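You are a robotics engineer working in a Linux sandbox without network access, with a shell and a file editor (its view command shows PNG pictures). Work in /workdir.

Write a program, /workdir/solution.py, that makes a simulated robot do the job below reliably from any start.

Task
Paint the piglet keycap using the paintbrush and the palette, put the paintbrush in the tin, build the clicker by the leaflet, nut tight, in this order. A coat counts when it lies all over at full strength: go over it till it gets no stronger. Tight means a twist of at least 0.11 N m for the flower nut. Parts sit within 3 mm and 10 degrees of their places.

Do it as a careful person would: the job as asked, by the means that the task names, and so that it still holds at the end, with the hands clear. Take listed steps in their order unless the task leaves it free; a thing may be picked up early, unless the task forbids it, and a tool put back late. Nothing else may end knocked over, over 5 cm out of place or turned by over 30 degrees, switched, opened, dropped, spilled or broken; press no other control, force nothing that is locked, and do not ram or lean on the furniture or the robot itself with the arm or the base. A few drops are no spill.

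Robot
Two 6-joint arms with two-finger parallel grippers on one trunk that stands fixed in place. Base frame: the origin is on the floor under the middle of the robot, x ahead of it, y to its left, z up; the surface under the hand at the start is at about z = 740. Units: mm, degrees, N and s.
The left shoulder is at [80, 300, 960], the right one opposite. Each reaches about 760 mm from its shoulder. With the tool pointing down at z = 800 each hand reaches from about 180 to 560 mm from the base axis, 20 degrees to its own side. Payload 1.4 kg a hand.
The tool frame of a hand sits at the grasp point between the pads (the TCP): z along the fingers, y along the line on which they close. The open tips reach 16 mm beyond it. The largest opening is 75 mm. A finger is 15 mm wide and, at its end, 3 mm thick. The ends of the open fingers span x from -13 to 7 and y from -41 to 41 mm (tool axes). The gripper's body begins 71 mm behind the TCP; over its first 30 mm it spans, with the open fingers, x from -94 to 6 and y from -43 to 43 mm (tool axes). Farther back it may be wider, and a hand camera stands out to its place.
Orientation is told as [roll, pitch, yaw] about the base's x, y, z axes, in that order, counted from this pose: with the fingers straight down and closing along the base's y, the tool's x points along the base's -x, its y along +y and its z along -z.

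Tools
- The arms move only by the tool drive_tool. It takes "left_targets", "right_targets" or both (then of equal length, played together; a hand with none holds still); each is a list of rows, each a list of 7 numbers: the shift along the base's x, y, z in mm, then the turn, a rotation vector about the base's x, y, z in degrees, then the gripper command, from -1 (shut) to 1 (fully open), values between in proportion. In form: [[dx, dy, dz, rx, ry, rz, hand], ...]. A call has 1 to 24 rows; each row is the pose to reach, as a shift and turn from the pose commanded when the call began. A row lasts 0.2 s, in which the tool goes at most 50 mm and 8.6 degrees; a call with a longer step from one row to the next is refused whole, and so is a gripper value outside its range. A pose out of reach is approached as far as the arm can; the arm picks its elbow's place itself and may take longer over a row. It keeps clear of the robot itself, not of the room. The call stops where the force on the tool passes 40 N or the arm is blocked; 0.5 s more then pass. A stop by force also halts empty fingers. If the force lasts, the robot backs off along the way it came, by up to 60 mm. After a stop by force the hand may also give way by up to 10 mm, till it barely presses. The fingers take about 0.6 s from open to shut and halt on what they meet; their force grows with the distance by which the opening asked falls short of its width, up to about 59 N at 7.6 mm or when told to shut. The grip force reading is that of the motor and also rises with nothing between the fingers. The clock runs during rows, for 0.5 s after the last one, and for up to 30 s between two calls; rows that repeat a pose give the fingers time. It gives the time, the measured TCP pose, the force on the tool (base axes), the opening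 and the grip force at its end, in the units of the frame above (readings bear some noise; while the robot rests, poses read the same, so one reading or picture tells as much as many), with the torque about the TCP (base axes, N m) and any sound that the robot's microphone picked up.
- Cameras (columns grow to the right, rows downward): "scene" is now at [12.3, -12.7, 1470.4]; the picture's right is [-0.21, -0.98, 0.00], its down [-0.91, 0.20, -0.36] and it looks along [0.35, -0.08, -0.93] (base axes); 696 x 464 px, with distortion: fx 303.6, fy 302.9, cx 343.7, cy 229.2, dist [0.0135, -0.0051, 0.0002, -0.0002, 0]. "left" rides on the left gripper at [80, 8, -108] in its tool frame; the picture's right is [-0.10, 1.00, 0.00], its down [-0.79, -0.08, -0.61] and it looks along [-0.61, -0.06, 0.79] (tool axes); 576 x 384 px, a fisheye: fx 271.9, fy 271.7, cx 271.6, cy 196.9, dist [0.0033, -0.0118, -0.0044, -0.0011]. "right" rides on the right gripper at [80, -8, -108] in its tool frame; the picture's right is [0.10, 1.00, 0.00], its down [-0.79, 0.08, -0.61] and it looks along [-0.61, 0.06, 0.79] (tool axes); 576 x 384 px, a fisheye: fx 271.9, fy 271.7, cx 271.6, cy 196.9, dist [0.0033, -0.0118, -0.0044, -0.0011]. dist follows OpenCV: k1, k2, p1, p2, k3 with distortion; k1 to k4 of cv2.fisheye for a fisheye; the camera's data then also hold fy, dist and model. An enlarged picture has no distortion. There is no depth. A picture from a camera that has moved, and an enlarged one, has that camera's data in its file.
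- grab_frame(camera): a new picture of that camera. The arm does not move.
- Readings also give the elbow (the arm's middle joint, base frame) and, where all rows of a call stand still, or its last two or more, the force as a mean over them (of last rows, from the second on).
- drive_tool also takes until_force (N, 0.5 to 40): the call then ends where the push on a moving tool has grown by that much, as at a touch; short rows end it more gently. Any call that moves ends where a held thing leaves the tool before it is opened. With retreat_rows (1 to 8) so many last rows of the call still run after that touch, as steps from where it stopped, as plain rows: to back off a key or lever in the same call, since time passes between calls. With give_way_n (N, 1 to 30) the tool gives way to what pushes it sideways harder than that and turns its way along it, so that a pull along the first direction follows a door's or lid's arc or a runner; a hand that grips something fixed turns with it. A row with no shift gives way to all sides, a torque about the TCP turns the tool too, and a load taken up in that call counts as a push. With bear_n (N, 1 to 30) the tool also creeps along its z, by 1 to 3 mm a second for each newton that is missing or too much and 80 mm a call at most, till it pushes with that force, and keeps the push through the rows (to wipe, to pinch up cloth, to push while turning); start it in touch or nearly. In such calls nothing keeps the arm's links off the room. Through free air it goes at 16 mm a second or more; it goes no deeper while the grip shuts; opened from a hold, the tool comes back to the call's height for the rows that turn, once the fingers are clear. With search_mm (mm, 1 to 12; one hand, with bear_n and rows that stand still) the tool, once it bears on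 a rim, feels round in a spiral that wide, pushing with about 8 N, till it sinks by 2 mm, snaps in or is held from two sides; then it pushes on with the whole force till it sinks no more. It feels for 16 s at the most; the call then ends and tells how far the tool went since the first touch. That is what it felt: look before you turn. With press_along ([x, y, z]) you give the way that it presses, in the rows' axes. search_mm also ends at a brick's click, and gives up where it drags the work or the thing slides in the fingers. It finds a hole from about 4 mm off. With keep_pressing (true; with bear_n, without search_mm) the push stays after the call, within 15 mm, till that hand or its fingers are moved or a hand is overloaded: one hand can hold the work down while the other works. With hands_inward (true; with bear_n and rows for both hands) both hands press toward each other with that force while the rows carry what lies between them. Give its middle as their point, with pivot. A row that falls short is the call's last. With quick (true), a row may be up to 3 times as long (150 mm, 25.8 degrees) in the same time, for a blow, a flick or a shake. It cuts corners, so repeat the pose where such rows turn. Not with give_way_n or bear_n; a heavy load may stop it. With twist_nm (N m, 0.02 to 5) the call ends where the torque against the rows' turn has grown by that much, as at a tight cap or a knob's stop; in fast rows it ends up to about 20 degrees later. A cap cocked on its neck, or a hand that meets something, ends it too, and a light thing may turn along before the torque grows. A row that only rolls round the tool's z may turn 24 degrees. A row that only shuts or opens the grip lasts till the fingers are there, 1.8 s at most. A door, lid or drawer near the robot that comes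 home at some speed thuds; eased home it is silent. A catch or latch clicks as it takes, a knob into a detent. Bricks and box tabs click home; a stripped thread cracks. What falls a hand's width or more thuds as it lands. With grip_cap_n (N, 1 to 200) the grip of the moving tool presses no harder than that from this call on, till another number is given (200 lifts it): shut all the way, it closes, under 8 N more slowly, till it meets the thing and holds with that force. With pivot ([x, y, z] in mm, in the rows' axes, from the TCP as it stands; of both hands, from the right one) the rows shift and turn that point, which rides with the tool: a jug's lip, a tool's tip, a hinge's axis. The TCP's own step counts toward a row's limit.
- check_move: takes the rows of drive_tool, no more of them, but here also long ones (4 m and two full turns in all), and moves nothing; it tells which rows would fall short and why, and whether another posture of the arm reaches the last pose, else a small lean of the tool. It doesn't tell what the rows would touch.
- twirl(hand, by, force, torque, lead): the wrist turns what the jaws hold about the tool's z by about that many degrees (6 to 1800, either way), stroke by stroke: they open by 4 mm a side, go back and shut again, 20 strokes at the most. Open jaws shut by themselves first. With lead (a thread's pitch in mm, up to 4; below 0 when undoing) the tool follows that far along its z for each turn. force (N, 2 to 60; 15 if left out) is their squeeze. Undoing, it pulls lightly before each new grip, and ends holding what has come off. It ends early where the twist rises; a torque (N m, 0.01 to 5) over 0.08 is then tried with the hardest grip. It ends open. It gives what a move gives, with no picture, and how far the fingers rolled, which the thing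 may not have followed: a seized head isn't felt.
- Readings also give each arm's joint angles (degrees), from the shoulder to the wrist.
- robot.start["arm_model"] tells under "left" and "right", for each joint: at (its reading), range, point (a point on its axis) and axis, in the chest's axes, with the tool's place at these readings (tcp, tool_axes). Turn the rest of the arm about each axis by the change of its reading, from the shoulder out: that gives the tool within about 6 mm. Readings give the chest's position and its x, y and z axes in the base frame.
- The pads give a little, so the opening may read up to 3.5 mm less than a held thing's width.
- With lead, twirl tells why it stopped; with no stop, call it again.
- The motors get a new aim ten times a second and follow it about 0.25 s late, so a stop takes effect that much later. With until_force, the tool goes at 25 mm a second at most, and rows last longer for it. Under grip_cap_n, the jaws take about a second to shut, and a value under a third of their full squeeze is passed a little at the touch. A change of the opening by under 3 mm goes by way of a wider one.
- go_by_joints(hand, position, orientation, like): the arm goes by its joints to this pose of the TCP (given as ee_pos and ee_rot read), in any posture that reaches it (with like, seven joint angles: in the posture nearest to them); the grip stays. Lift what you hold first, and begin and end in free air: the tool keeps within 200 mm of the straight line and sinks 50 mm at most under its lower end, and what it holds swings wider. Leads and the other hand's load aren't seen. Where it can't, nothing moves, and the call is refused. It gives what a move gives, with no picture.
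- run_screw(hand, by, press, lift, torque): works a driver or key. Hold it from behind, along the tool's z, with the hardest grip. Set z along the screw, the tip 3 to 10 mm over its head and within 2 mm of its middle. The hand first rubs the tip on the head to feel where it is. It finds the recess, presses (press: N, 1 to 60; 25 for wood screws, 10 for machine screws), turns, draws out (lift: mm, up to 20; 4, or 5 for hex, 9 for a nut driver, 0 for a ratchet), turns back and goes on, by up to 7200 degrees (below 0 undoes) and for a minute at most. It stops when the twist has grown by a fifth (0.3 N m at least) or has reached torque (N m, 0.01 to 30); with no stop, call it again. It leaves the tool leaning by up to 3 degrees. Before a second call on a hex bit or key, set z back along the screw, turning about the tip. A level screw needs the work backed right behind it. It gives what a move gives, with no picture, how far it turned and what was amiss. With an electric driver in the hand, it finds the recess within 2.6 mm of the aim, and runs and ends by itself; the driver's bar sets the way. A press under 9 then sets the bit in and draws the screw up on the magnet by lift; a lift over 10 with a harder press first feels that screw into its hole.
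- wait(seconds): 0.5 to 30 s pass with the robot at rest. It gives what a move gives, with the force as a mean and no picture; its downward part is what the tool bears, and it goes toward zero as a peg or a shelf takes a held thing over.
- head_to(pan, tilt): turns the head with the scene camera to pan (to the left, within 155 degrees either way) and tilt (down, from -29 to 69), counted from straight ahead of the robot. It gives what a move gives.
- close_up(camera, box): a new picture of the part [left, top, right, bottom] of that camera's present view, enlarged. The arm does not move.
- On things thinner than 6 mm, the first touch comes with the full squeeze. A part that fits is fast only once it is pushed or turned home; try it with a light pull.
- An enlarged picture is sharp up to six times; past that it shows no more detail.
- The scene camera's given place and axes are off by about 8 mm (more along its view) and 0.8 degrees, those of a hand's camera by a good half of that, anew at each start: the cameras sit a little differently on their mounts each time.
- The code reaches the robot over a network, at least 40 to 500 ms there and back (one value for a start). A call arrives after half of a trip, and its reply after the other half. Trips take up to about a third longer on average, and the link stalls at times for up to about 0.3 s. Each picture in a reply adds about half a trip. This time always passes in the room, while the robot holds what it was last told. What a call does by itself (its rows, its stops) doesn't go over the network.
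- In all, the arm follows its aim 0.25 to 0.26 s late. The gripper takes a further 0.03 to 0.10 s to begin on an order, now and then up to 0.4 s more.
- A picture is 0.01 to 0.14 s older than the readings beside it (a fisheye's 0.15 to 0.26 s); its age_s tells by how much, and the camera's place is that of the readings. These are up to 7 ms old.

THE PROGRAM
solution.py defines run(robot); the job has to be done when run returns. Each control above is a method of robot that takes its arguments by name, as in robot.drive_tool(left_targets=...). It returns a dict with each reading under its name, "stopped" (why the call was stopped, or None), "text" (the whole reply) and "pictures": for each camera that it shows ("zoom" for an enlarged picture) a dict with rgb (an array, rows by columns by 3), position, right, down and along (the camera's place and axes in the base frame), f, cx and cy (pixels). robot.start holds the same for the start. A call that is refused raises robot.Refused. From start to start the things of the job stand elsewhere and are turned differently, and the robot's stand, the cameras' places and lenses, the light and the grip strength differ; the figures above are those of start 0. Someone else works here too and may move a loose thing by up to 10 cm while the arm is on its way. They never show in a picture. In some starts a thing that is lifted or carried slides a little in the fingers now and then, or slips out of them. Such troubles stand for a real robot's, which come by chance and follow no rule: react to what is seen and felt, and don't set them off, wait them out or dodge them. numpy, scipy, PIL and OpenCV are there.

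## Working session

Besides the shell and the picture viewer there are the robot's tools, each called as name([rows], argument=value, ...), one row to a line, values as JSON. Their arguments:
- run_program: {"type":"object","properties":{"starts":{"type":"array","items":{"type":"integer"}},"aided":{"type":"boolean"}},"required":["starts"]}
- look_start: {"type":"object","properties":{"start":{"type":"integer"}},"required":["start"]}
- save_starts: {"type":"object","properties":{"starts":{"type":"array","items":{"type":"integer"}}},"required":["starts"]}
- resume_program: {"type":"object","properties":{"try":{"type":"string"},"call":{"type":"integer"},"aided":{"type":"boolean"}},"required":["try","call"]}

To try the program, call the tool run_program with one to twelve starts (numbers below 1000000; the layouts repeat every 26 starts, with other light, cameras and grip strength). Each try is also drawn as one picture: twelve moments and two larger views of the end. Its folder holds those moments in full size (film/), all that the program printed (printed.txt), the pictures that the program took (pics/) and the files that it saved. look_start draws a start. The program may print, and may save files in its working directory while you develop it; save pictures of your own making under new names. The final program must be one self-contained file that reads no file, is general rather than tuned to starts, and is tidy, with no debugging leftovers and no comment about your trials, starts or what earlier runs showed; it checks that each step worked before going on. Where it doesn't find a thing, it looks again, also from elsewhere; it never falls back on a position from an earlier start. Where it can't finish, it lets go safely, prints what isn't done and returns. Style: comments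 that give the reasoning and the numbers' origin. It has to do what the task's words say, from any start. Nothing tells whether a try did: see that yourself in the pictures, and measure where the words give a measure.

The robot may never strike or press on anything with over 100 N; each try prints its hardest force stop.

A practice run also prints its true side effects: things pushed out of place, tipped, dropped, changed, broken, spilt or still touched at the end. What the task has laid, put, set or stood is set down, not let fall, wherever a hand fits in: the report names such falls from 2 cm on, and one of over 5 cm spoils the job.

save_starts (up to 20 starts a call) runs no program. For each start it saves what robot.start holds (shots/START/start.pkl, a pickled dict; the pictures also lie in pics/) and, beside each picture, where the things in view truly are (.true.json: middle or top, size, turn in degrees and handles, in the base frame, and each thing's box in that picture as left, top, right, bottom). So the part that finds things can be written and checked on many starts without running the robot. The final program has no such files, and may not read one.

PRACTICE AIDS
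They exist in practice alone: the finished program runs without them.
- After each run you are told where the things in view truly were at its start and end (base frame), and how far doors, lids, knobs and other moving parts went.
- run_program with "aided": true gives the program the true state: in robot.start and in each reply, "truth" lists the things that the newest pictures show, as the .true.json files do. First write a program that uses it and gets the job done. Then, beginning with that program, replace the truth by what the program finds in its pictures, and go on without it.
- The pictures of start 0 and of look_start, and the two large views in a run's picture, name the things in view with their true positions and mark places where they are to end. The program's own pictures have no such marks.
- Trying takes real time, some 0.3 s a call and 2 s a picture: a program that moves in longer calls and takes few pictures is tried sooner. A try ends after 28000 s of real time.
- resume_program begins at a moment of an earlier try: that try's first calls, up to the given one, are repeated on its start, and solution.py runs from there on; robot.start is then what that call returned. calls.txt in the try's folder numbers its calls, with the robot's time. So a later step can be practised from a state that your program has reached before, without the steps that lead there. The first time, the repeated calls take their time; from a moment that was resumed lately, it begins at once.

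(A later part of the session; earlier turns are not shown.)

View /workdir/view/b.png

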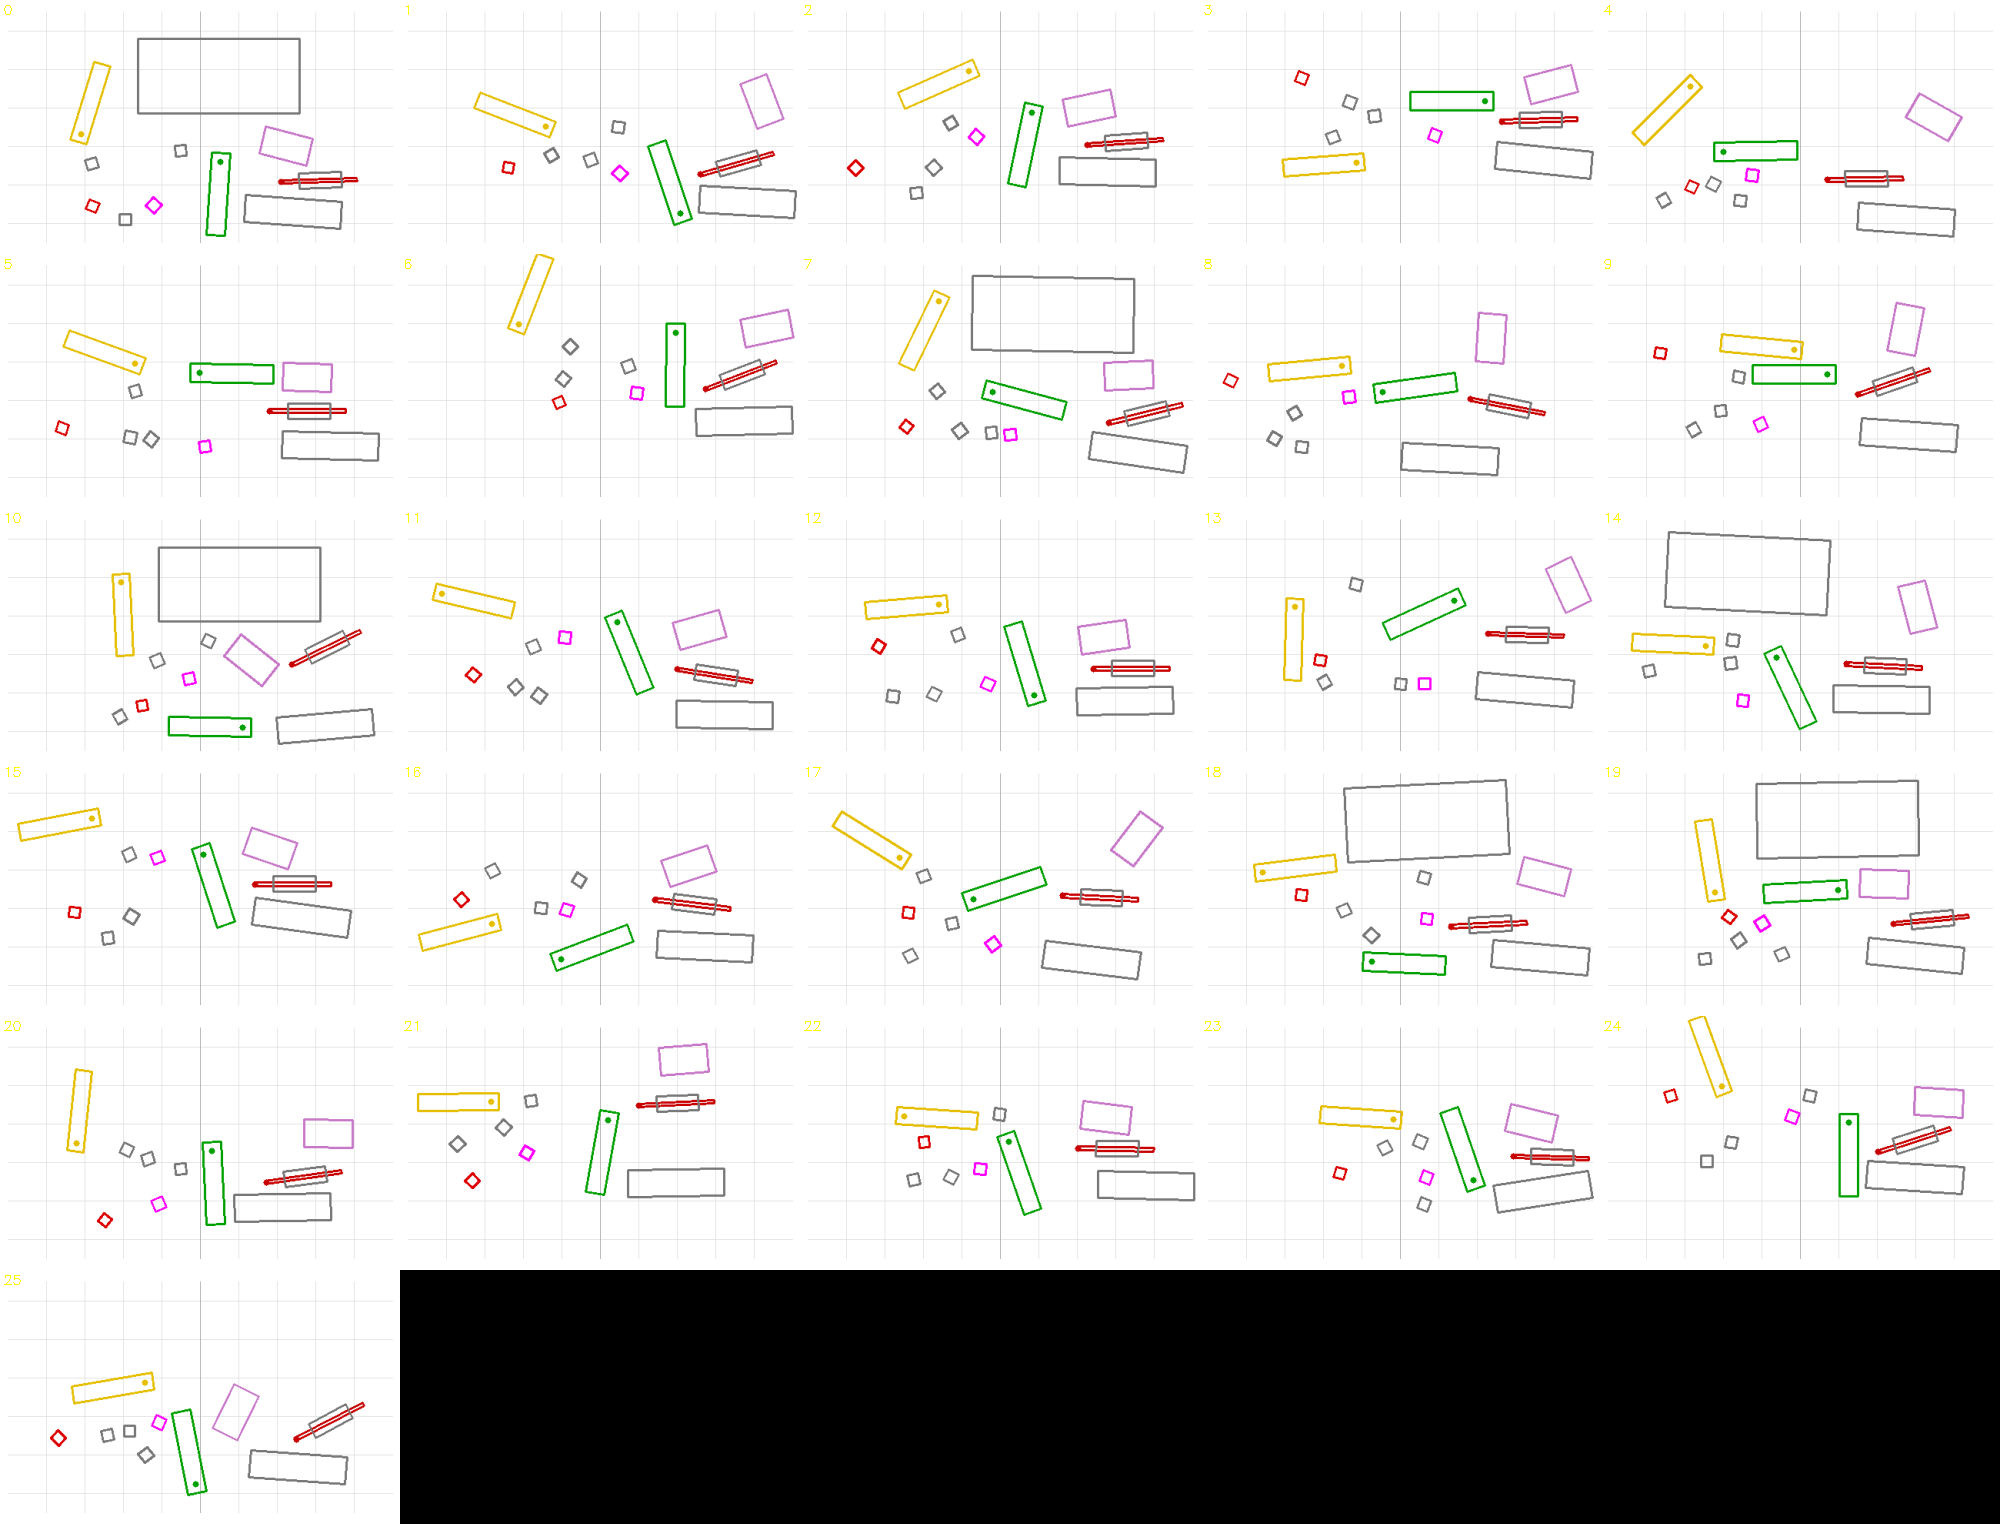

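```bash
cd /workdir; wc -l src/*; cat src/p1_geometry.py src/p2_shapes.py
```

```text
  145 src/p1_geometry.py
  285 src/p2_shapes.py
  233 src/p3_vision.py
  260 src/p4_senses.py
  211 src/p5_motion.py
  160 src/p6_handling.py
 1294 total
"""Paint the piglet keycap, lay the brush in the tin and build the clicker.

HEADER
"""
import itertools

import cv2
import numpy as np
from scipy.ndimage import gaussian_filter1d

TABLE_Z = 740.0
SIDE = {"left": 1.0, "right": -1.0}


class Trouble(Exception):
    """Something went wrong in a step, which may be tried again; the text says what."""


# ---------------------------------------------------------------------------------------------
# Poses (4 x 4 matrices; mm and degrees)
# ---------------------------------------------------------------------------------------------

def turn(vector):
    """The 4 x 4 turn about a rotation vector."""
    pose = np.eye(4)
    pose[:3, :3] = cv2.Rodrigues(np.radians(np.asarray(vector, float)))[0]
    return pose


def rx(angle):
    return turn((angle, 0, 0))


def ry(angle):
    return turn((0, angle, 0))


def rz(angle):
    return turn((0, 0, angle))


def at(x, y, z):
    pose = np.eye(4)
    pose[:3, 3] = x, y, z
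    return pose


def up(height):
    return at(0, 0, height)


def on_table(x, y, yaw):
    return at(x, y, TABLE_Z) @ rz(yaw)


def inv(pose):
    return np.linalg.inv(pose)


def apply(pose, points):
    return np.asarray(points, float) @ pose[:3, :3].T + pose[:3, 3]


def to_pose(six):
    """A shift and a rotation vector as a pose."""
    return at(*six[:3]) @ turn(six[3:])


def to_six(pose):
    return np.r_[pose[:3, 3], np.degrees(cv2.Rodrigues(pose[:3, :3].copy())[0][:, 0])]


def gap(start, end):
    """Where `end` lies in the frame of `start`."""
    return to_six(inv(start) @ end)


def shift_between(start, end):
    """The shift and turn in the base's axes, as drive_tool takes them."""
    return np.r_[end[:3, 3] - start[:3, 3], to_six(end @ inv(start))[3:]]


def yaw_of(pose):
    return np.degrees(np.arctan2(pose[1, 0], pose[0, 0]))


def tilt_of(pose):
    return np.degrees(np.arccos(np.clip(pose[2, 2], -1, 1)))


def norm(vectors):
    return np.linalg.norm(vectors, axis=-1)


def unit(vectors):
    return vectors / (norm(vectors)[..., None] + 1e-12)


# ---------------------------------------------------------------------------------------------
# Arm kinematics. The lengths are those of robot.start["arm_model"]. The joints are counted as
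# swing, shoulder, elbow, wrist pitch, wrist tilt and roll, alike for both arms.
# ---------------------------------------------------------------------------------------------

DOWN = np.diag([-1.0, 1.0, -1.0, 1.0])      # the tool with its fingers straight down
SHOULDER_OUT, UPPER_ARM, FOREARM, ELBOW_BEND, WRIST_DROP = 20.0, 264.0, 252.24, 13.76, 74.3
WRIST_TO_TCP = at(44.0, 0.0, 166.0)


def arm_root(side):
    return at(60.0, 300.0 * SIDE[side], 960.0)


def arm_frames(side, q):
    """The frames of the elbow, the wrist's pitch joint and the tool."""
    elbow = arm_root(side) @ rz(q[0]) @ at(SHOULDER_OUT, 0, 0) @ ry(q[1]) @ up(UPPER_ARM)
    wrist = elbow @ ry(q[2] - ELBOW_BEND) @ up(FOREARM) @ ry(q[3] + ELBOW_BEND - 180)
    return elbow, wrist, wrist @ up(-WRIST_DROP) @ rx(q[4]) @ rz(q[5]) @ DOWN @ WRIST_TO_TCP


def forward(side, q):
    return arm_frames(side, q)[2]


def inverse(side, tool):
    """The joint angles with the elbow up; out of reach, the arm is stretched."""
    wrist = inv(arm_root(side)) @ tool @ inv(WRIST_TO_TCP) @ DOWN
    swing = np.degrees(np.arctan2(wrist[1, 3], wrist[0, 3]))
    m = rz(-swing) @ wrist
    pitch = np.arctan2(m[0, 2], m[2, 2])
    out = m[0, 3] - SHOULDER_OUT + WRIST_DROP * np.sin(pitch)
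    high = m[2, 3] + WRIST_DROP * np.cos(pitch)
    cosine = (out ** 2 + high ** 2 - UPPER_ARM ** 2 - FOREARM ** 2) / (2 * UPPER_ARM * FOREARM)
    cosine = min(1.0, max(-1.0, cosine))
    bend = np.arccos(cosine)
    shoulder = np.degrees(np.arctan2(out, high)
                          - np.arctan2(FOREARM * np.sin(bend), UPPER_ARM + FOREARM * cosine))
    elbow = np.degrees(bend) + ELBOW_BEND
    return np.array([swing, shoulder, elbow, np.degrees(pitch) + 180 - shoulder - elbow,
                     np.degrees(np.arcsin(-m[1, 2])), np.degrees(np.arctan2(m[1, 0], m[1, 1]))])


def joint_room(q):
    """Degrees left to the nearest joint limit; an elbow under 30 is too nearly straight."""
    return min(q[2] - 30, 175 - q[2], 88 - abs(q[3]), 88 - abs(q[4]), 118 - abs(q[5]))


# ---------------------------------------------------------------------------------------------
# The things as the cameras see them. Each has its frame at the middle of its underside, x along
# its length. All sizes are measured on the parts in enlarged pictures.
# ---------------------------------------------------------------------------------------------

SECTION_POINTS = 12


class Shape:
    """A thing's outline as short edge pieces.

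    A piece has a direction and a cross-section; the point of the section that stands out
    farthest as seen from the camera lies on the outline. `contrast` is the mix of red, green and
    blue that is higher inside the outline than outside. Solids hide the pieces of lower layers.
    """

    def __init__(self):
        self.sections = np.zeros((0, SECTION_POINTS, 3))
        self.directions = np.zeros((0, 3))
        self.contrasts = np.zeros((0, 3))
        self.layers = np.zeros(0)
        self.solids = []

    def add_pieces(self, sections, directions, contrast, layer):
        if contrast is None:
            return
        count = len(sections)
        pick = np.linspace(0, sections.shape[1] - 1, SECTION_POINTS).round().astype(int)
        self.sections = np.concatenate([self.sections, sections[:, pick]])
        self.directions = np.vstack([self.directions, np.broadcast_to(directions, (count, 3))])
        self.contrasts = np.vstack([self.contrasts, np.tile(contrast, (count, 1))])
        self.layers = np.r_[self.layers, np.full(count, layer)]

    def add_slab(self, outline, low, high, contrast, layer=0, top=0.0, foot=0.0, walls=False):
        """An outline drawn up from low to high, with its top and foot edges rounded."""
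        along = unit(np.roll(outline, -1, 0) - np.roll(outline, 1, 0))
        inward = np.cross((0, 0, 1), along)
        arc = np.linspace(0, np.pi / 2, SECTION_POINTS // 2)
        inset = np.r_[foot * (1 - np.cos(arc)), top * (1 - np.cos(arc))]
        height = np.r_[low + foot * (1 - np.sin(arc)), high - top * (1 - np.sin(arc))]
        sections = outline[:, None] + inward[:, None] * inset[:, None]
        sections[..., 2] = height
        self.add_pieces(sections, along, contrast, layer)
        self.solids.append((sections[:, [0, 5, 6, 9, 11]].reshape(-1, 3), layer))
        if walls:
            # Tall, narrow parts show mostly their upright edges.
            heading = np.radians(np.arange(15, 360, 30))
            outermost = outline[(outline[:, :2] @ [np.cos(heading), np.sin(heading)]).argmax(0)]
            rings = np.array([outermost + (0, 0, z) for z in np.arange(low + 1, high - top, 1.5)])
            for way in (1, -1):
                self.add_pieces(rings, (0, 0, way), contrast, layer)
        return self

    def add_rim(self, outline, height, contrast, layer=0):
        """A flat outline that hides nothing: a hole's mouth or a patch of colour."""
        along = unit(np.roll(outline, -1, 0) - np.roll(outline, 1, 0))
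        self.add_pieces(outline[:, None] + (0, 0, height), along, contrast, layer)
        return self

    def add_dome(self, middle, a, b, angle, height, contrast):
        around = np.linspace(0, 2 * np.pi, int(8 + 3 * (a + b)), endpoint=False)[:, None]
        rise = np.linspace(0, 1.3, SECTION_POINTS)
        sections = np.stack(np.broadcast_arrays(a * np.cos(around) * np.cos(rise),
                                                b * np.sin(around) * np.cos(rise),
                                                height * np.sin(rise)), -1)
        along = unit(np.c_[-a * np.sin(around), b * np.cos(around), 0 * around])
        self.add_pieces(apply(at(*middle) @ rz(angle), sections), apply(rz(angle), along),
                        contrast, 0)

    def add_line(self, start, end, contrast, spacing=1.5):
        """A straight edge, with the thing on its left as the camera sees it."""
        start, end = np.array(start, float), np.array(end, float)
        points = np.linspace(start, end, max(4, int(norm(end - start) / spacing)))[1:-1]
        self.add_pieces(points[:, None], unit(end - start), contrast, 0)

    def add_rod(self, xs, radii, contrast):
        """A round rod along x."""
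        x = np.arange(xs[0] + 1, xs[-1] - 0.9, 2.0)
        radius = np.interp(x, xs, radii)[:, None]
        arc = np.radians(np.linspace(-55, 55, SECTION_POINTS))
        for way in (1, -1):
            sections = np.stack(np.broadcast_arrays(x[:, None], -way * radius * np.cos(arc),
                                                    radius * np.sin(arc)), -1)
            self.add_pieces(sections, (way, 0, 0), contrast, 0)

    def add_shape(self, other, pose, layer=0, edges=True):
        if edges:
            self.sections = np.concatenate([self.sections, apply(pose, other.sections)])
            self.directions = np.vstack([self.directions, other.directions @ pose[:3, :3].T])
            self.contrasts = np.vstack([self.contrasts, other.contrasts])
            self.layers = np.r_[self.layers, other.layers + layer]
        self.solids += [(apply(pose, points), own + layer) for points, own in other.solids]
        return self

    def points(self):
        return self.sections.reshape(-1, 3)


def rounded(length, width, radius, spacing, x=0.0):
    """Evenly spaced points round a rectangle with rounded corners, anticlockwise."""
    angle = np.radians(np.concatenate([np.linspace(a, a + 90, 16) for a in (0, 90, 180, 270)]))
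    corner = np.repeat([(1, 1), (-1, 1), (-1, -1), (1, -1)], 16, 0)
    path = (corner * (length / 2 - radius, width / 2 - radius)
            + radius * np.c_[np.cos(angle), np.sin(angle)])
    path = np.vstack([path, path[0]])
    run = np.r_[0, np.cumsum(norm(np.diff(path, axis=0)))]
    where = np.linspace(0, run[-1], 4 * int(run[-1] / spacing / 4 + 1), endpoint=False)
    return np.c_[x + np.interp(where, run, path[:, 0]), np.interp(where, run, path[:, 1]),
                 0 * where]


# Contrasts against the blue table; each is about nil for the table's own colour, so that a
# shadow's edge does not count.
PALE, GREEN, YELLOW, RED = (1, 0, -0.6), (0, 1, -0.85), (0.5, 0.5, -0.7), (1, -0.5, -0.2)
DARK, RED_ON_PALE, HANDLE = (-0.33, -0.33, -0.33), (0, -0.5, -0.5), (1, -0.7, -0.3)

SWITCH_X = (-78.0, -40.0, -2.0, 36.0)
STUD_X = 85.0
BASE_TOP, HOUSING_TOP, STEM_TOP, STUD_TOP = 16.0, 26.0, 38.0, 35.7
COVER_HEIGHT, CAP_HEIGHT, NUT_HEIGHT = 8.0, 13.5, 14.0
BRUSH_RADIUS, BRUSH_TIP = 4.4, 97.0         # the tip from the middle
POOL_X = -30.0                              # the pink pool in the palette

# The leaflet's order from the far end to the nut, every face with its top to the base's +y.
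CAPS = ("hen", "cow", "panda", "piglet")

# The raised marks of each face: x (mirrored where not nil), y, half axes, angle, height and how
# much they darken the green channel.
FACES = {
    "hen": [(4.0, 8.4, 2.5, 3.7, -23, 1.55, 1), (0, 9.2, 2.24, 4.1, 0, 1.8, 1),
            (1.2, -8.0, 1.24, 2.2, 0, 0.75, 1), (5.5, -1.0, 1.44, 1.66, 0, 0.8, 1),
            (0, -3.4, 2.94, 2.34, 0, 1.4, 0.35)],
    "cow": [(10.1, 6.9, 4.4, 3.05, 42, 1.7, 1), (4.6, 0.5, 1.15, 1.32, 0, 0.8, 1)],
    "panda": [(8.5, 1.0, 4.3, 3.2, -35, 1.25, 1), (0, -2.5, 1.93, 1.35, 0, 0.8, 1),
              (3.0, 8.0, 1.14, 1.14, 0, 0.8, 1), (0, 8.5, 1.15, 1.53, 0, 0.8, 1)],
    "piglet": [(6.0, 1.0, 1.12, 1.3, 0, 0.75, 1), (0, -4.0, 4.3, 3.15, 0, 1.2, 0.45),
               (0, 9.0, 2.9, 1.6, 0, 1.0, 0.45)],
}


def face_marks(animal):
    for x, y, a, b, angle, height, ink in FACES[animal]:
        for mirror in (1, -1) if x else (1,):
            yield mirror * x, y, a, b, mirror * angle, height, ink


def cap_shape(animal=None):
    shape = Shape().add_slab(rounded(29, 29, 4.5, 1.0), 0, CAP_HEIGHT, PALE, top=2.8)
    for x, y, a, b, angle, height, _ in face_marks(animal) if animal else ():
        shape.add_dome((x, y, CAP_HEIGHT), a, b, angle, height, RED_ON_PALE)
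    return shape


def switches_shape(low=BASE_TOP):
    """The housings from the height `low` up, their stems and the stud."""
    shape = Shape()
    for x in SWITCH_X:
        shape.add_slab(rounded(15.6, 15.6, 1, 2, x), low, HOUSING_TOP, (0, -1, 0), 1, top=1,
                       walls=low < HOUSING_TOP - 3)
        shape.add_slab(rounded(6.5, 6.5, 0.5, 1.2, x), HOUSING_TOP, STEM_TOP, (1, -1, 0), 2,
                       top=0.5, walls=True)
    return shape


def base_shape():
    shape = switches_shape()
    shape.add_slab(rounded(215, 48, 10, 3), 0, BASE_TOP, GREEN, top=2, foot=1.5)
    return shape.add_slab(rounded(6, 6, 3, 1.2, STUD_X), 24.5, STUD_TOP, (1, -1, 0.3), 1,
                          top=1.5, walls=True)


def cover_shape(holes=True):
    shape = Shape().add_slab(rounded(211, 44, 9, 3), 0, COVER_HEIGHT, YELLOW, top=0.8)
    if holes:
        for x in SWITCH_X:
            shape.add_rim(rounded(17.3, 17.3, 0.1, 2, x), COVER_HEIGHT, (-0.6, -0.6, 0.4))
        shape.add_rim(rounded(7.6, 7.6, 3.8, 1.2, STUD_X), COVER_HEIGHT, (-0.6, -0.6, 0.4))
    return shape


def nut_shape():
    """Five lobes, one of them along +x, on a narrow collar that is hidden from above."""
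    around = np.linspace(0, 2 * np.pi, 80, endpoint=False)
    reach = 12.88 + 0.92 * np.cos(5 * around)
    outline = np.c_[reach * np.cos(around), reach * np.sin(around), 0 * around]
    shape = Shape().add_slab(outline, 3.6, NUT_HEIGHT, RED, top=0.4, foot=0.4)
    return shape.add_rim(rounded(6.86, 6.86, 3.43, 1), NUT_HEIGHT, (-1, -0.3, -0.3))


def brush_shape():
    """The red handle and the ferrule, the tip toward +x."""
    shape = Shape()
    shape.add_rod((-100, -75, -50, -25, 0, 25, 53), (2.5, 3.2, 3.7, 4.0, 4.3, 4.4, 4.3), HANDLE)
    shape.add_rod((53, 83), (4.3, 3.0), PALE)
    shape.add_line((53, -3, 3), (53, 3, 3), HANDLE, 0.6)
    shape.add_line((-100, 2, 0), (-100, -2, 0), HANDLE, 0.6)
    return Shape().add_shape(shape, up(BRUSH_RADIUS))


def palette_shape():
    """The flat top with the mouths of its wells; the walls are too dim to tell from the table."""
    shape = Shape().add_rim(rounded(126, 72, 6, 3), 10, (0.5, 0.3, 0))
    shape.add_rim(rounded(52, 60, 0.1, 3, POOL_X), 10, (0, -0.7, -0.3))
    for x, y in itertools.product((18, 46), (-16.5, 16.5)):
        shape.add_rim(rounded(22, 27, 0.1, 4, x) + (0, y, 0), 10, DARK)
    return shape


def leaflet_shape():
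    """The sheet, from the middle of its foot; it leans away along +x."""
    shape, top = Shape(), (LEAFLET_LEAN * 265, 0, 265)
    shape.add_line((0, 210, 0), (0, -210, 0), PALE, 6)
    shape.add_line((0, -210, 0), np.multiply(top, 0.3) + (0, -210, 0), PALE, 6)
    shape.add_line(np.multiply(top, 0.3) + (0, 210, 0), (0, 210, 0), PALE, 6)
    return shape


LEAFLET_LEAN = 0.5      # mm back for each mm up


class Kind:
    """What is known of a thing beforehand.

    size is its box. It is searched for by its patches (length, width, middle along x, colours),
    turned by each of yaws; they look the same if the thing lies in one of the ways `others`.
    The thing itself looks the same after a turn by `period`. Its underside lies at one of the
    heights `lifts` over the table.
    """

    def __init__(self, shape, size, patches, yaws, others=(rz(0),), period=360, lifts=(0.0,)):
        self.shape, self.size, self.patches, self.yaws = shape, np.array(size, float), patches, yaws
        self.others, self.period, self.lifts = others, period, lifts

    def corners(self):
        return np.array(list(itertools.product((-0.5, 0.5), (-0.5, 0.5), (0, 1)))) * self.size


EITHER_WAY = (rz(0), rz(180))
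REDS = ["pink", "rose", "red"]
KINDS = {
    "base": Kind(base_shape(), (215, 48, STEM_TOP), [(215, 48, 0, ["green"])], range(0, 180, 4),
                 EITHER_WAY),
    "cover": Kind(cover_shape(), (211, 44, COVER_HEIGHT), [(211, 44, 0, ["yellow", "wood"])],
                  range(0, 180, 4), EITHER_WAY),
    "leaflet": Kind(leaflet_shape(), (60, 420, 0), [(30, 420, 15, ["white"])], range(-20, 21, 2)),
    "tin": Kind(Shape().add_rim(rounded(250, 70, 8.4, 4), 18, PALE), (250, 70, 18),
                [(250, 70, 0, ["white"])], range(0, 180, 4), period=180),
    "palette": Kind(palette_shape(), (126, 72, 10),
                    [(126, 72, 0, ["white", "pink"]), (40, 46, POOL_X, REDS)], range(0, 360, 8)),
    # The brush lies on its rest, in the tin or on the table.
    "brush": Kind(brush_shape(), (200, 9, 9), [(153, 6, -23.5, REDS)], range(0, 180, 3),
                  [at(x, 0, 0) @ way for x in (-8, 0, 8) for way in (rz(0), rz(180) @ at(47, 0, 0))],
                  lifts=(17.6, 0.0)),
    "nut": Kind(nut_shape(), (27.6, 27.6, NUT_HEIGHT), [(23, 23, 0, REDS)], (0,),
                [rz(angle) for angle in (0, 18, 36, 54)], period=72),
    **{animal: Kind(cap_shape(animal), (29, 29, CAP_HEIGHT + 1.5),
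                    [(29, 29, 0, ["white", "pink", "rose"])], range(0, 90, 15)) for animal in CAPS},
}
BLANK_CAP = cap_shape()

# Cross-sections of a finger from its tip back: z, the rear edge's x and the thickness. The edge
# on the camera's side runs straight.
FINGER = [(15.6, -5.0, 3.0), (-11.0, -27.0, 7.7), (-40.4, -72.0, 20.0), (-66.0, -90.0, 26.0)]
FINGER_FRONT = 6.3


def finger_solids(width):
    """Both fingers as convex pieces in the tool's frame."""
    return [np.array([(x, way * (width / 2 + y), z) for z, rear, thick in sections
                      for x in (FINGER_FRONT, rear) for y in (0, thick)])
            for way in (1, -1) for sections in zip(FINGER, FINGER[1:])]


def fingers_shape(width):
    """The edges that outline the open fingers in the hand's own camera."""
    shape = Shape()
    for way in (1, -1):
        inner = [(rear, way * width / 2, z) for z, rear, _ in FINGER[1::-1]]
        outer = [(FINGER_FRONT, way * (width / 2 + thick), z) for z, _, thick in FINGER[:3]]
        path = (inner + [(FINGER_FRONT, way * width / 2, FINGER[0][0])] + outer)[::-way]
        for start, end in zip(path, path[1:]):
            shape.add_line(start, end, DARK, norm(np.subtract(start, end)) / 12)
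    return shape
```

```bash
cd /workdir; cat src/p3_vision.py
```

```text
# ---------------------------------------------------------------------------------------------
# Pictures: search by colour, then fit the outline to a fraction of a pixel
# ---------------------------------------------------------------------------------------------

TABLE_RGB = np.array([85.0, 122.0, 160.0], np.float32)

# Hues as (ln red/green, ln blue/green), counted from the table's, in the scene camera. The hand
# cameras show all hues a third stronger.
HUES = {"table": (0, 0), "white": (0.21, -0.17), "pink": (0.55, -0.03), "rose": (0.9, -0.01),
        "red": (1.4, -0.08), "green": (-0.07, -0.27), "yellow": (0.4, -1.0), "wood": (0.5, -0.52)}
HAND_SATURATION = 1.33


class View:
    """One picture, balanced so that the table has the same colour in every light.

    `usual` is the table's colour in that camera's first picture, for pictures without table.
    """

    def __init__(self, data, saturation=1.0, usual=None):
        self.f, self.fy = data["f"], data.get("fy", data["f"])
        self.middle = np.array([data["cx"], data["cy"]]) - 0.5      # pixel centres are at .5
        self.model, self.dist = data.get("model"), data.get("dist")
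        left, _, right = np.linalg.svd(np.array([data["right"], data["down"], data["along"]]).T)
        self.given = at(*data["position"])
        self.given[:3, :3] = left @ right
        rgb = np.asarray(data["rgb"], np.float32)
        few = rgb[::4, ::4].reshape(-1, 3)
        # The table is the bluest large area in any picture of the work.
        blueness = np.log((few[:, 2] + 15) / (few[:, 0] + 15)) - (few[:, 1] > 1.05 * few[:, 2])
        table = few[np.abs(blueness - np.percentile(blueness, 95, method="nearest")) < 0.08]
        self.table = np.maximum(np.median(table, axis=0), 20)
        if usual is not None:
            change = np.log(self.table / usual)
            if np.ptp(change) > 0.2 or abs(change.mean()) > 0.45:
                self.table = usual
        self.rgb = rgb * (TABLE_RGB / self.table)
        self.saturation = saturation
        self.size = np.array(rgb.shape[1::-1])

    def project(self, points):
        """Pixels of points given in the camera's frame."""
        flat, k = points[..., :2], self.dist
        if self.model == "fisheye":
            off = norm(flat) + 1e-9
            angle = np.arctan2(off, points[..., 2])
            held = np.minimum(angle, 1.5) ** 2
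            flat = flat * (angle * np.polyval([*k[::-1], 1], held) / off)[..., None]
        else:
            flat = flat / np.maximum(points[..., 2:], 1.0)
            if self.model:
                held = np.minimum(norm(flat) ** 2, 2.5)[..., None]
                flat = flat * (1 + held * (k[0] + held * k[1]))
        return flat * (self.f, self.fy) + self.middle

    def shows(self, pixels, margin=3):
        return ((pixels > margin) & (pixels < self.size - 1 - margin)).all(-1)

    def sample(self, pixels):
        return cv2.remap(self.rgb, pixels.astype(np.float32), None, cv2.INTER_LINEAR)

    def plan(self, pose, half, step):
        """The xy plane of `pose` (camera's frame) seen square on: rows along x, columns y."""
        x, y = np.meshgrid(*(np.arange(-h, h + 1e-6, step) for h in half), indexing="ij")
        points = np.stack([x, y, 0 * x], -1)
        return self.sample(self.project(apply(pose, points))), points

    def colours(self, rgb):
        """Each pixel's nearest hue; what is too dark to tell (the robot, holes) has no name."""
        log = (np.log(rgb + 4) - np.log(TABLE_RGB + 4)) / self.saturation
        red, blue = log[..., 0] - log[..., 1], log[..., 2] - log[..., 1]
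        nearest = np.argmin([np.hypot(red - r, blue - b) for r, b in HUES.values()], 0)
        names = np.array(list(HUES))[nearest]
        return np.where(rgb.max(-1) < np.where(names == "white", 75, 45), "", names)


def search(view, camera, kind, middle, half, count, lift=0.0):
    """Places on the table, best first, that have the thing's colours with table all round.

    The table round it tells a thing from its drawing on the leaflet. Hidden pixels count
    neither way.
    """
    step, band = (3.0, 15.0) if kind.size[0] * kind.size[1] > 9000 else (2.0, 10.0)
    height = lift + min(0.7 * kind.size[2], 16)
    rgb, points = view.plan(inv(camera) @ at(*middle, TABLE_Z + height), half, step)
    names = view.colours(rgb)
    table = (names == "table").astype(np.float32)
    maps = [np.isin(names, colours) - table for *_, colours in kind.patches]
    reach = int((norm(kind.size[:2]) / 2 + band) / step) + 1
    grid = np.stack(np.meshgrid(*[np.arange(-reach, reach + 1) * step] * 2, indexing="ij"), -1)
    best, best_yaw = np.full(names.shape, -1.0), np.zeros(names.shape)
    for yaw in kind.yaws:
        local, score = grid @ rz(yaw)[:2, :2], 0
        for (length, width, x, _), colour_map in zip(kind.patches, maps):
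            outside = (np.abs(local - (x, 0)) - (length / 2, width / 2)).max(-1)
            inner, outer = outside < 0, (outside > step) & (outside < band + step)
            if not kind.size[2]:
                outer &= local[..., 0] < x + length / 2     # the leaflet goes on behind its foot
            weights = (0.6 * inner / inner.sum() - 0.4 * outer / outer.sum()) / len(maps)
            score += cv2.filter2D(colour_map, -1, weights.astype(np.float32),
                                  borderType=cv2.BORDER_CONSTANT)
        best_yaw[score > best] = yaw
        best = np.maximum(best, score)
    for _ in range(count):
        peak = np.unravel_index(best.argmax(), best.shape)
        if best[peak] < 0.35:
            return
        yield up(lift) @ on_table(*(middle + points[peak][:2]), best_yaw[peak])
        best[norm(points - points[peak]) < max(25, 0.4 * kind.size.max())] = -1


class Fit:
    """A thing's pose in the camera's frame, found by laying its outline on the picture's edges.

    `spread` is how far the true pose may lie from the guess (six numbers, the thing's axes).
    `screens` are convex solids in the camera's frame that may hide a part of the thing.
    `share` is the part of the visible outline that was found, `seen` the part that is visible.
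    """

    def __init__(self, view, shape, guess, spread, reach=4.0, screens=()):
        self.view, self.shape, self.pose = view, shape, guess
        self.share, self.seen, self.count = 0.0, 0.0, 0
        self.covariance = np.diag(np.square(spread))
        scale = view.f / norm(apply(guess, shape.sections[:, 0])).min()         # pixels a mm
        last = max(2.5, 0.6 * scale)
        reaches = [max(last, reach * scale)]
        while reaches[-1] > last:
            reaches.append(max(last, 0.62 * reaches[-1]))
        prior = np.diag(1 / np.square(spread))
        for round_, pixels in enumerate(reaches + [last]):
            if round_ % 3 == 0 or round_ == len(reaches):
                hidden = self.hidden_layers(screens, scale)
            points, normals, edges, visible = self.find_edges(pixels, hidden)
            if len(points) < 8:
                return
            for _ in range(3):
                miss, slope = self.misses(points, normals, edges)
                typical = max(0.4, 1.5 * np.median(np.abs(miss)), (pixels - last) / 4)
                # Neighbouring pieces err alike, so all of them count as some 30 measurements.
                weight = min(1, 30 / len(points)) / (typical ** 2 + miss ** 2)
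                information = slope.T @ (slope * weight[:, None]) + prior
                pull = slope.T @ (weight * miss) + prior @ gap(guess, self.pose)
                self.pose = self.pose @ to_pose(-np.linalg.solve(information, pull))
        self.count = int((np.abs(miss) < 0.35 * last).sum())
        self.share, self.seen = self.count / visible, visible / len(shape.layers)
        self.covariance = np.linalg.inv(information)
        self.debug = points, edges, miss  #D

    def hidden_layers(self, screens, scale):
        """For each pixel, the highest layer that covers it."""
        layers = np.zeros(self.view.size[::-1], np.uint8)
        solids = [(apply(self.pose, points), layer) for points, layer in self.shape.solids if layer]
        solids += [(points, 99) for points in screens]
        for points, layer in sorted(solids, key=lambda solid: solid[1]):
            hull = cv2.convexHull(np.clip(self.view.project(points), -9000, 9000).astype(np.int32))
            cv2.fillConvexPoly(layers, hull, layer)
            cv2.polylines(layers, [hull], True, layer, int(4 + scale * (3 if layer == 99 else 1)))
        return layers

    def find_edges(self, reach, hidden):
        """For each visible piece, the strongest step of its contrast across the outline."""
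        view, shape = self.view, self.shape
        sight = shape.sections.mean(1) - inv(self.pose)[:3, 3]
        outward = np.cross(sight, shape.directions)
        outermost = np.einsum("nkc,nc->nk", shape.sections, outward).argmax(1)
        points = shape.sections[np.arange(len(sight)), outermost]
        pixels = view.project(apply(self.pose, points))
        along = unit(view.project(apply(self.pose, points + 0.05 * shape.directions)) - pixels)
        column, row = np.clip(pixels, 0, view.size - 1).astype(int).T
        visible = view.shows(pixels) & (hidden[row, column] <= shape.layers)
        if visible.sum() < 8:
            return (), (), (), 0
        points, pixels, along = points[visible], pixels[visible], along[visible]
        normals = np.c_[-along[:, 1], along[:, 0]]
        step = max(0.5, reach / 24)
        offsets = np.arange(-int(reach / step) - 6, int(reach / step) + 7) * step
        across = pixels[:, None] + offsets[:, None] * normals[:, None]
        rgb = sum(view.sample(across + k * 2 * step * along[:, None]) for k in (-1, 0, 1)) / 3
        profile = np.einsum("nkc,nc->nk", rgb, shape.contrasts[visible])
        drop = -gaussian_filter1d(profile, 2.0, axis=1, order=1, mode="nearest")
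        drop[~view.shows(across, 2)] = 0
        peak = (drop * np.exp(-0.5 * (offsets / reach) ** 2))[:, 6:-6].argmax(1) + 6
        before, top, after = (drop[np.arange(len(peak)), peak + k] for k in (-1, 0, 1))
        found = (top > 1.0) & (top >= before) & (top >= after)
        offset = offsets[peak] + step * (before - after) / np.minimum(
            2 * (before - 2 * top + after), -1e-6)
        edges = pixels + offset[:, None] * normals
        return points[found], normals[found], edges[found], visible.sum()

    def misses(self, points, normals, edges):
        """Pixels by which each piece misses its edge, and how that changes with the pose."""
        def miss_of(moved):
            return ((self.view.project(apply(self.pose, moved)) - edges) * normals).sum(1)

        miss = miss_of(points)
        slope = np.stack([miss_of(points + 0.01 * axis) - miss for axis in np.eye(3)], 1) / 0.01
        return miss, np.c_[slope, np.radians(np.cross(points, slope))]


def read_face(view, pose):
    """The animal on the cap at `pose` (camera's frame), the face's turn and how well it matches."""
    rgb, points = view.plan(pose @ up(CAP_HEIGHT + 0.6), (12, 12), 0.25)
    ink = cv2.GaussianBlur(np.maximum(1 - rgb[..., 1] / (np.median(rgb[..., 1]) + 1), 0), (0, 0), 3)
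    matches = []
    for animal, angle in itertools.product(CAPS, (0, 90, 180, 270)):
        drawing = np.zeros(ink.shape, np.float32)
        for x, y, a, b, slant, _, strength in face_marks(animal):
            local = apply(inv(rz(angle) @ at(x, y, 0) @ rz(slant)), points)
            drawing[norm(local[..., :2] / (a, b)) < 1] = strength
        match = np.corrcoef(ink.ravel(), cv2.GaussianBlur(drawing, (0, 0), 3).ravel())[0, 1]
        matches.append((np.nan_to_num(match), animal, angle))
    match, animal, angle = max(matches)
    return animal, angle, match


def identify(view, name, kind, guess, spread, reach, screens):
    """Fit a place that `search` found in each way that the thing may lie; the name and best fit.

    Caps are told apart by their faces, so the name may be that of another cap.
    """
    if name in CAPS:
        body = max((Fit(view, BLANK_CAP, guess @ rz(angle), spread, reach, screens)
                    for angle in (0, -20, 20)), key=lambda fit: fit.share)
        animal, angle, match = read_face(view, body.pose)
        fit = Fit(view, KINDS[animal].shape, body.pose @ rz(angle), spread, 1.0, screens)
        fit.match = match  #D
        if match < 0.6:
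            fit.share = 0.0
        return animal, fit
    fits = [Fit(view, kind.shape, guess @ other, spread, reach, screens) for other in kind.others]
    return name, max(fits, key=lambda fit: fit.share)
```

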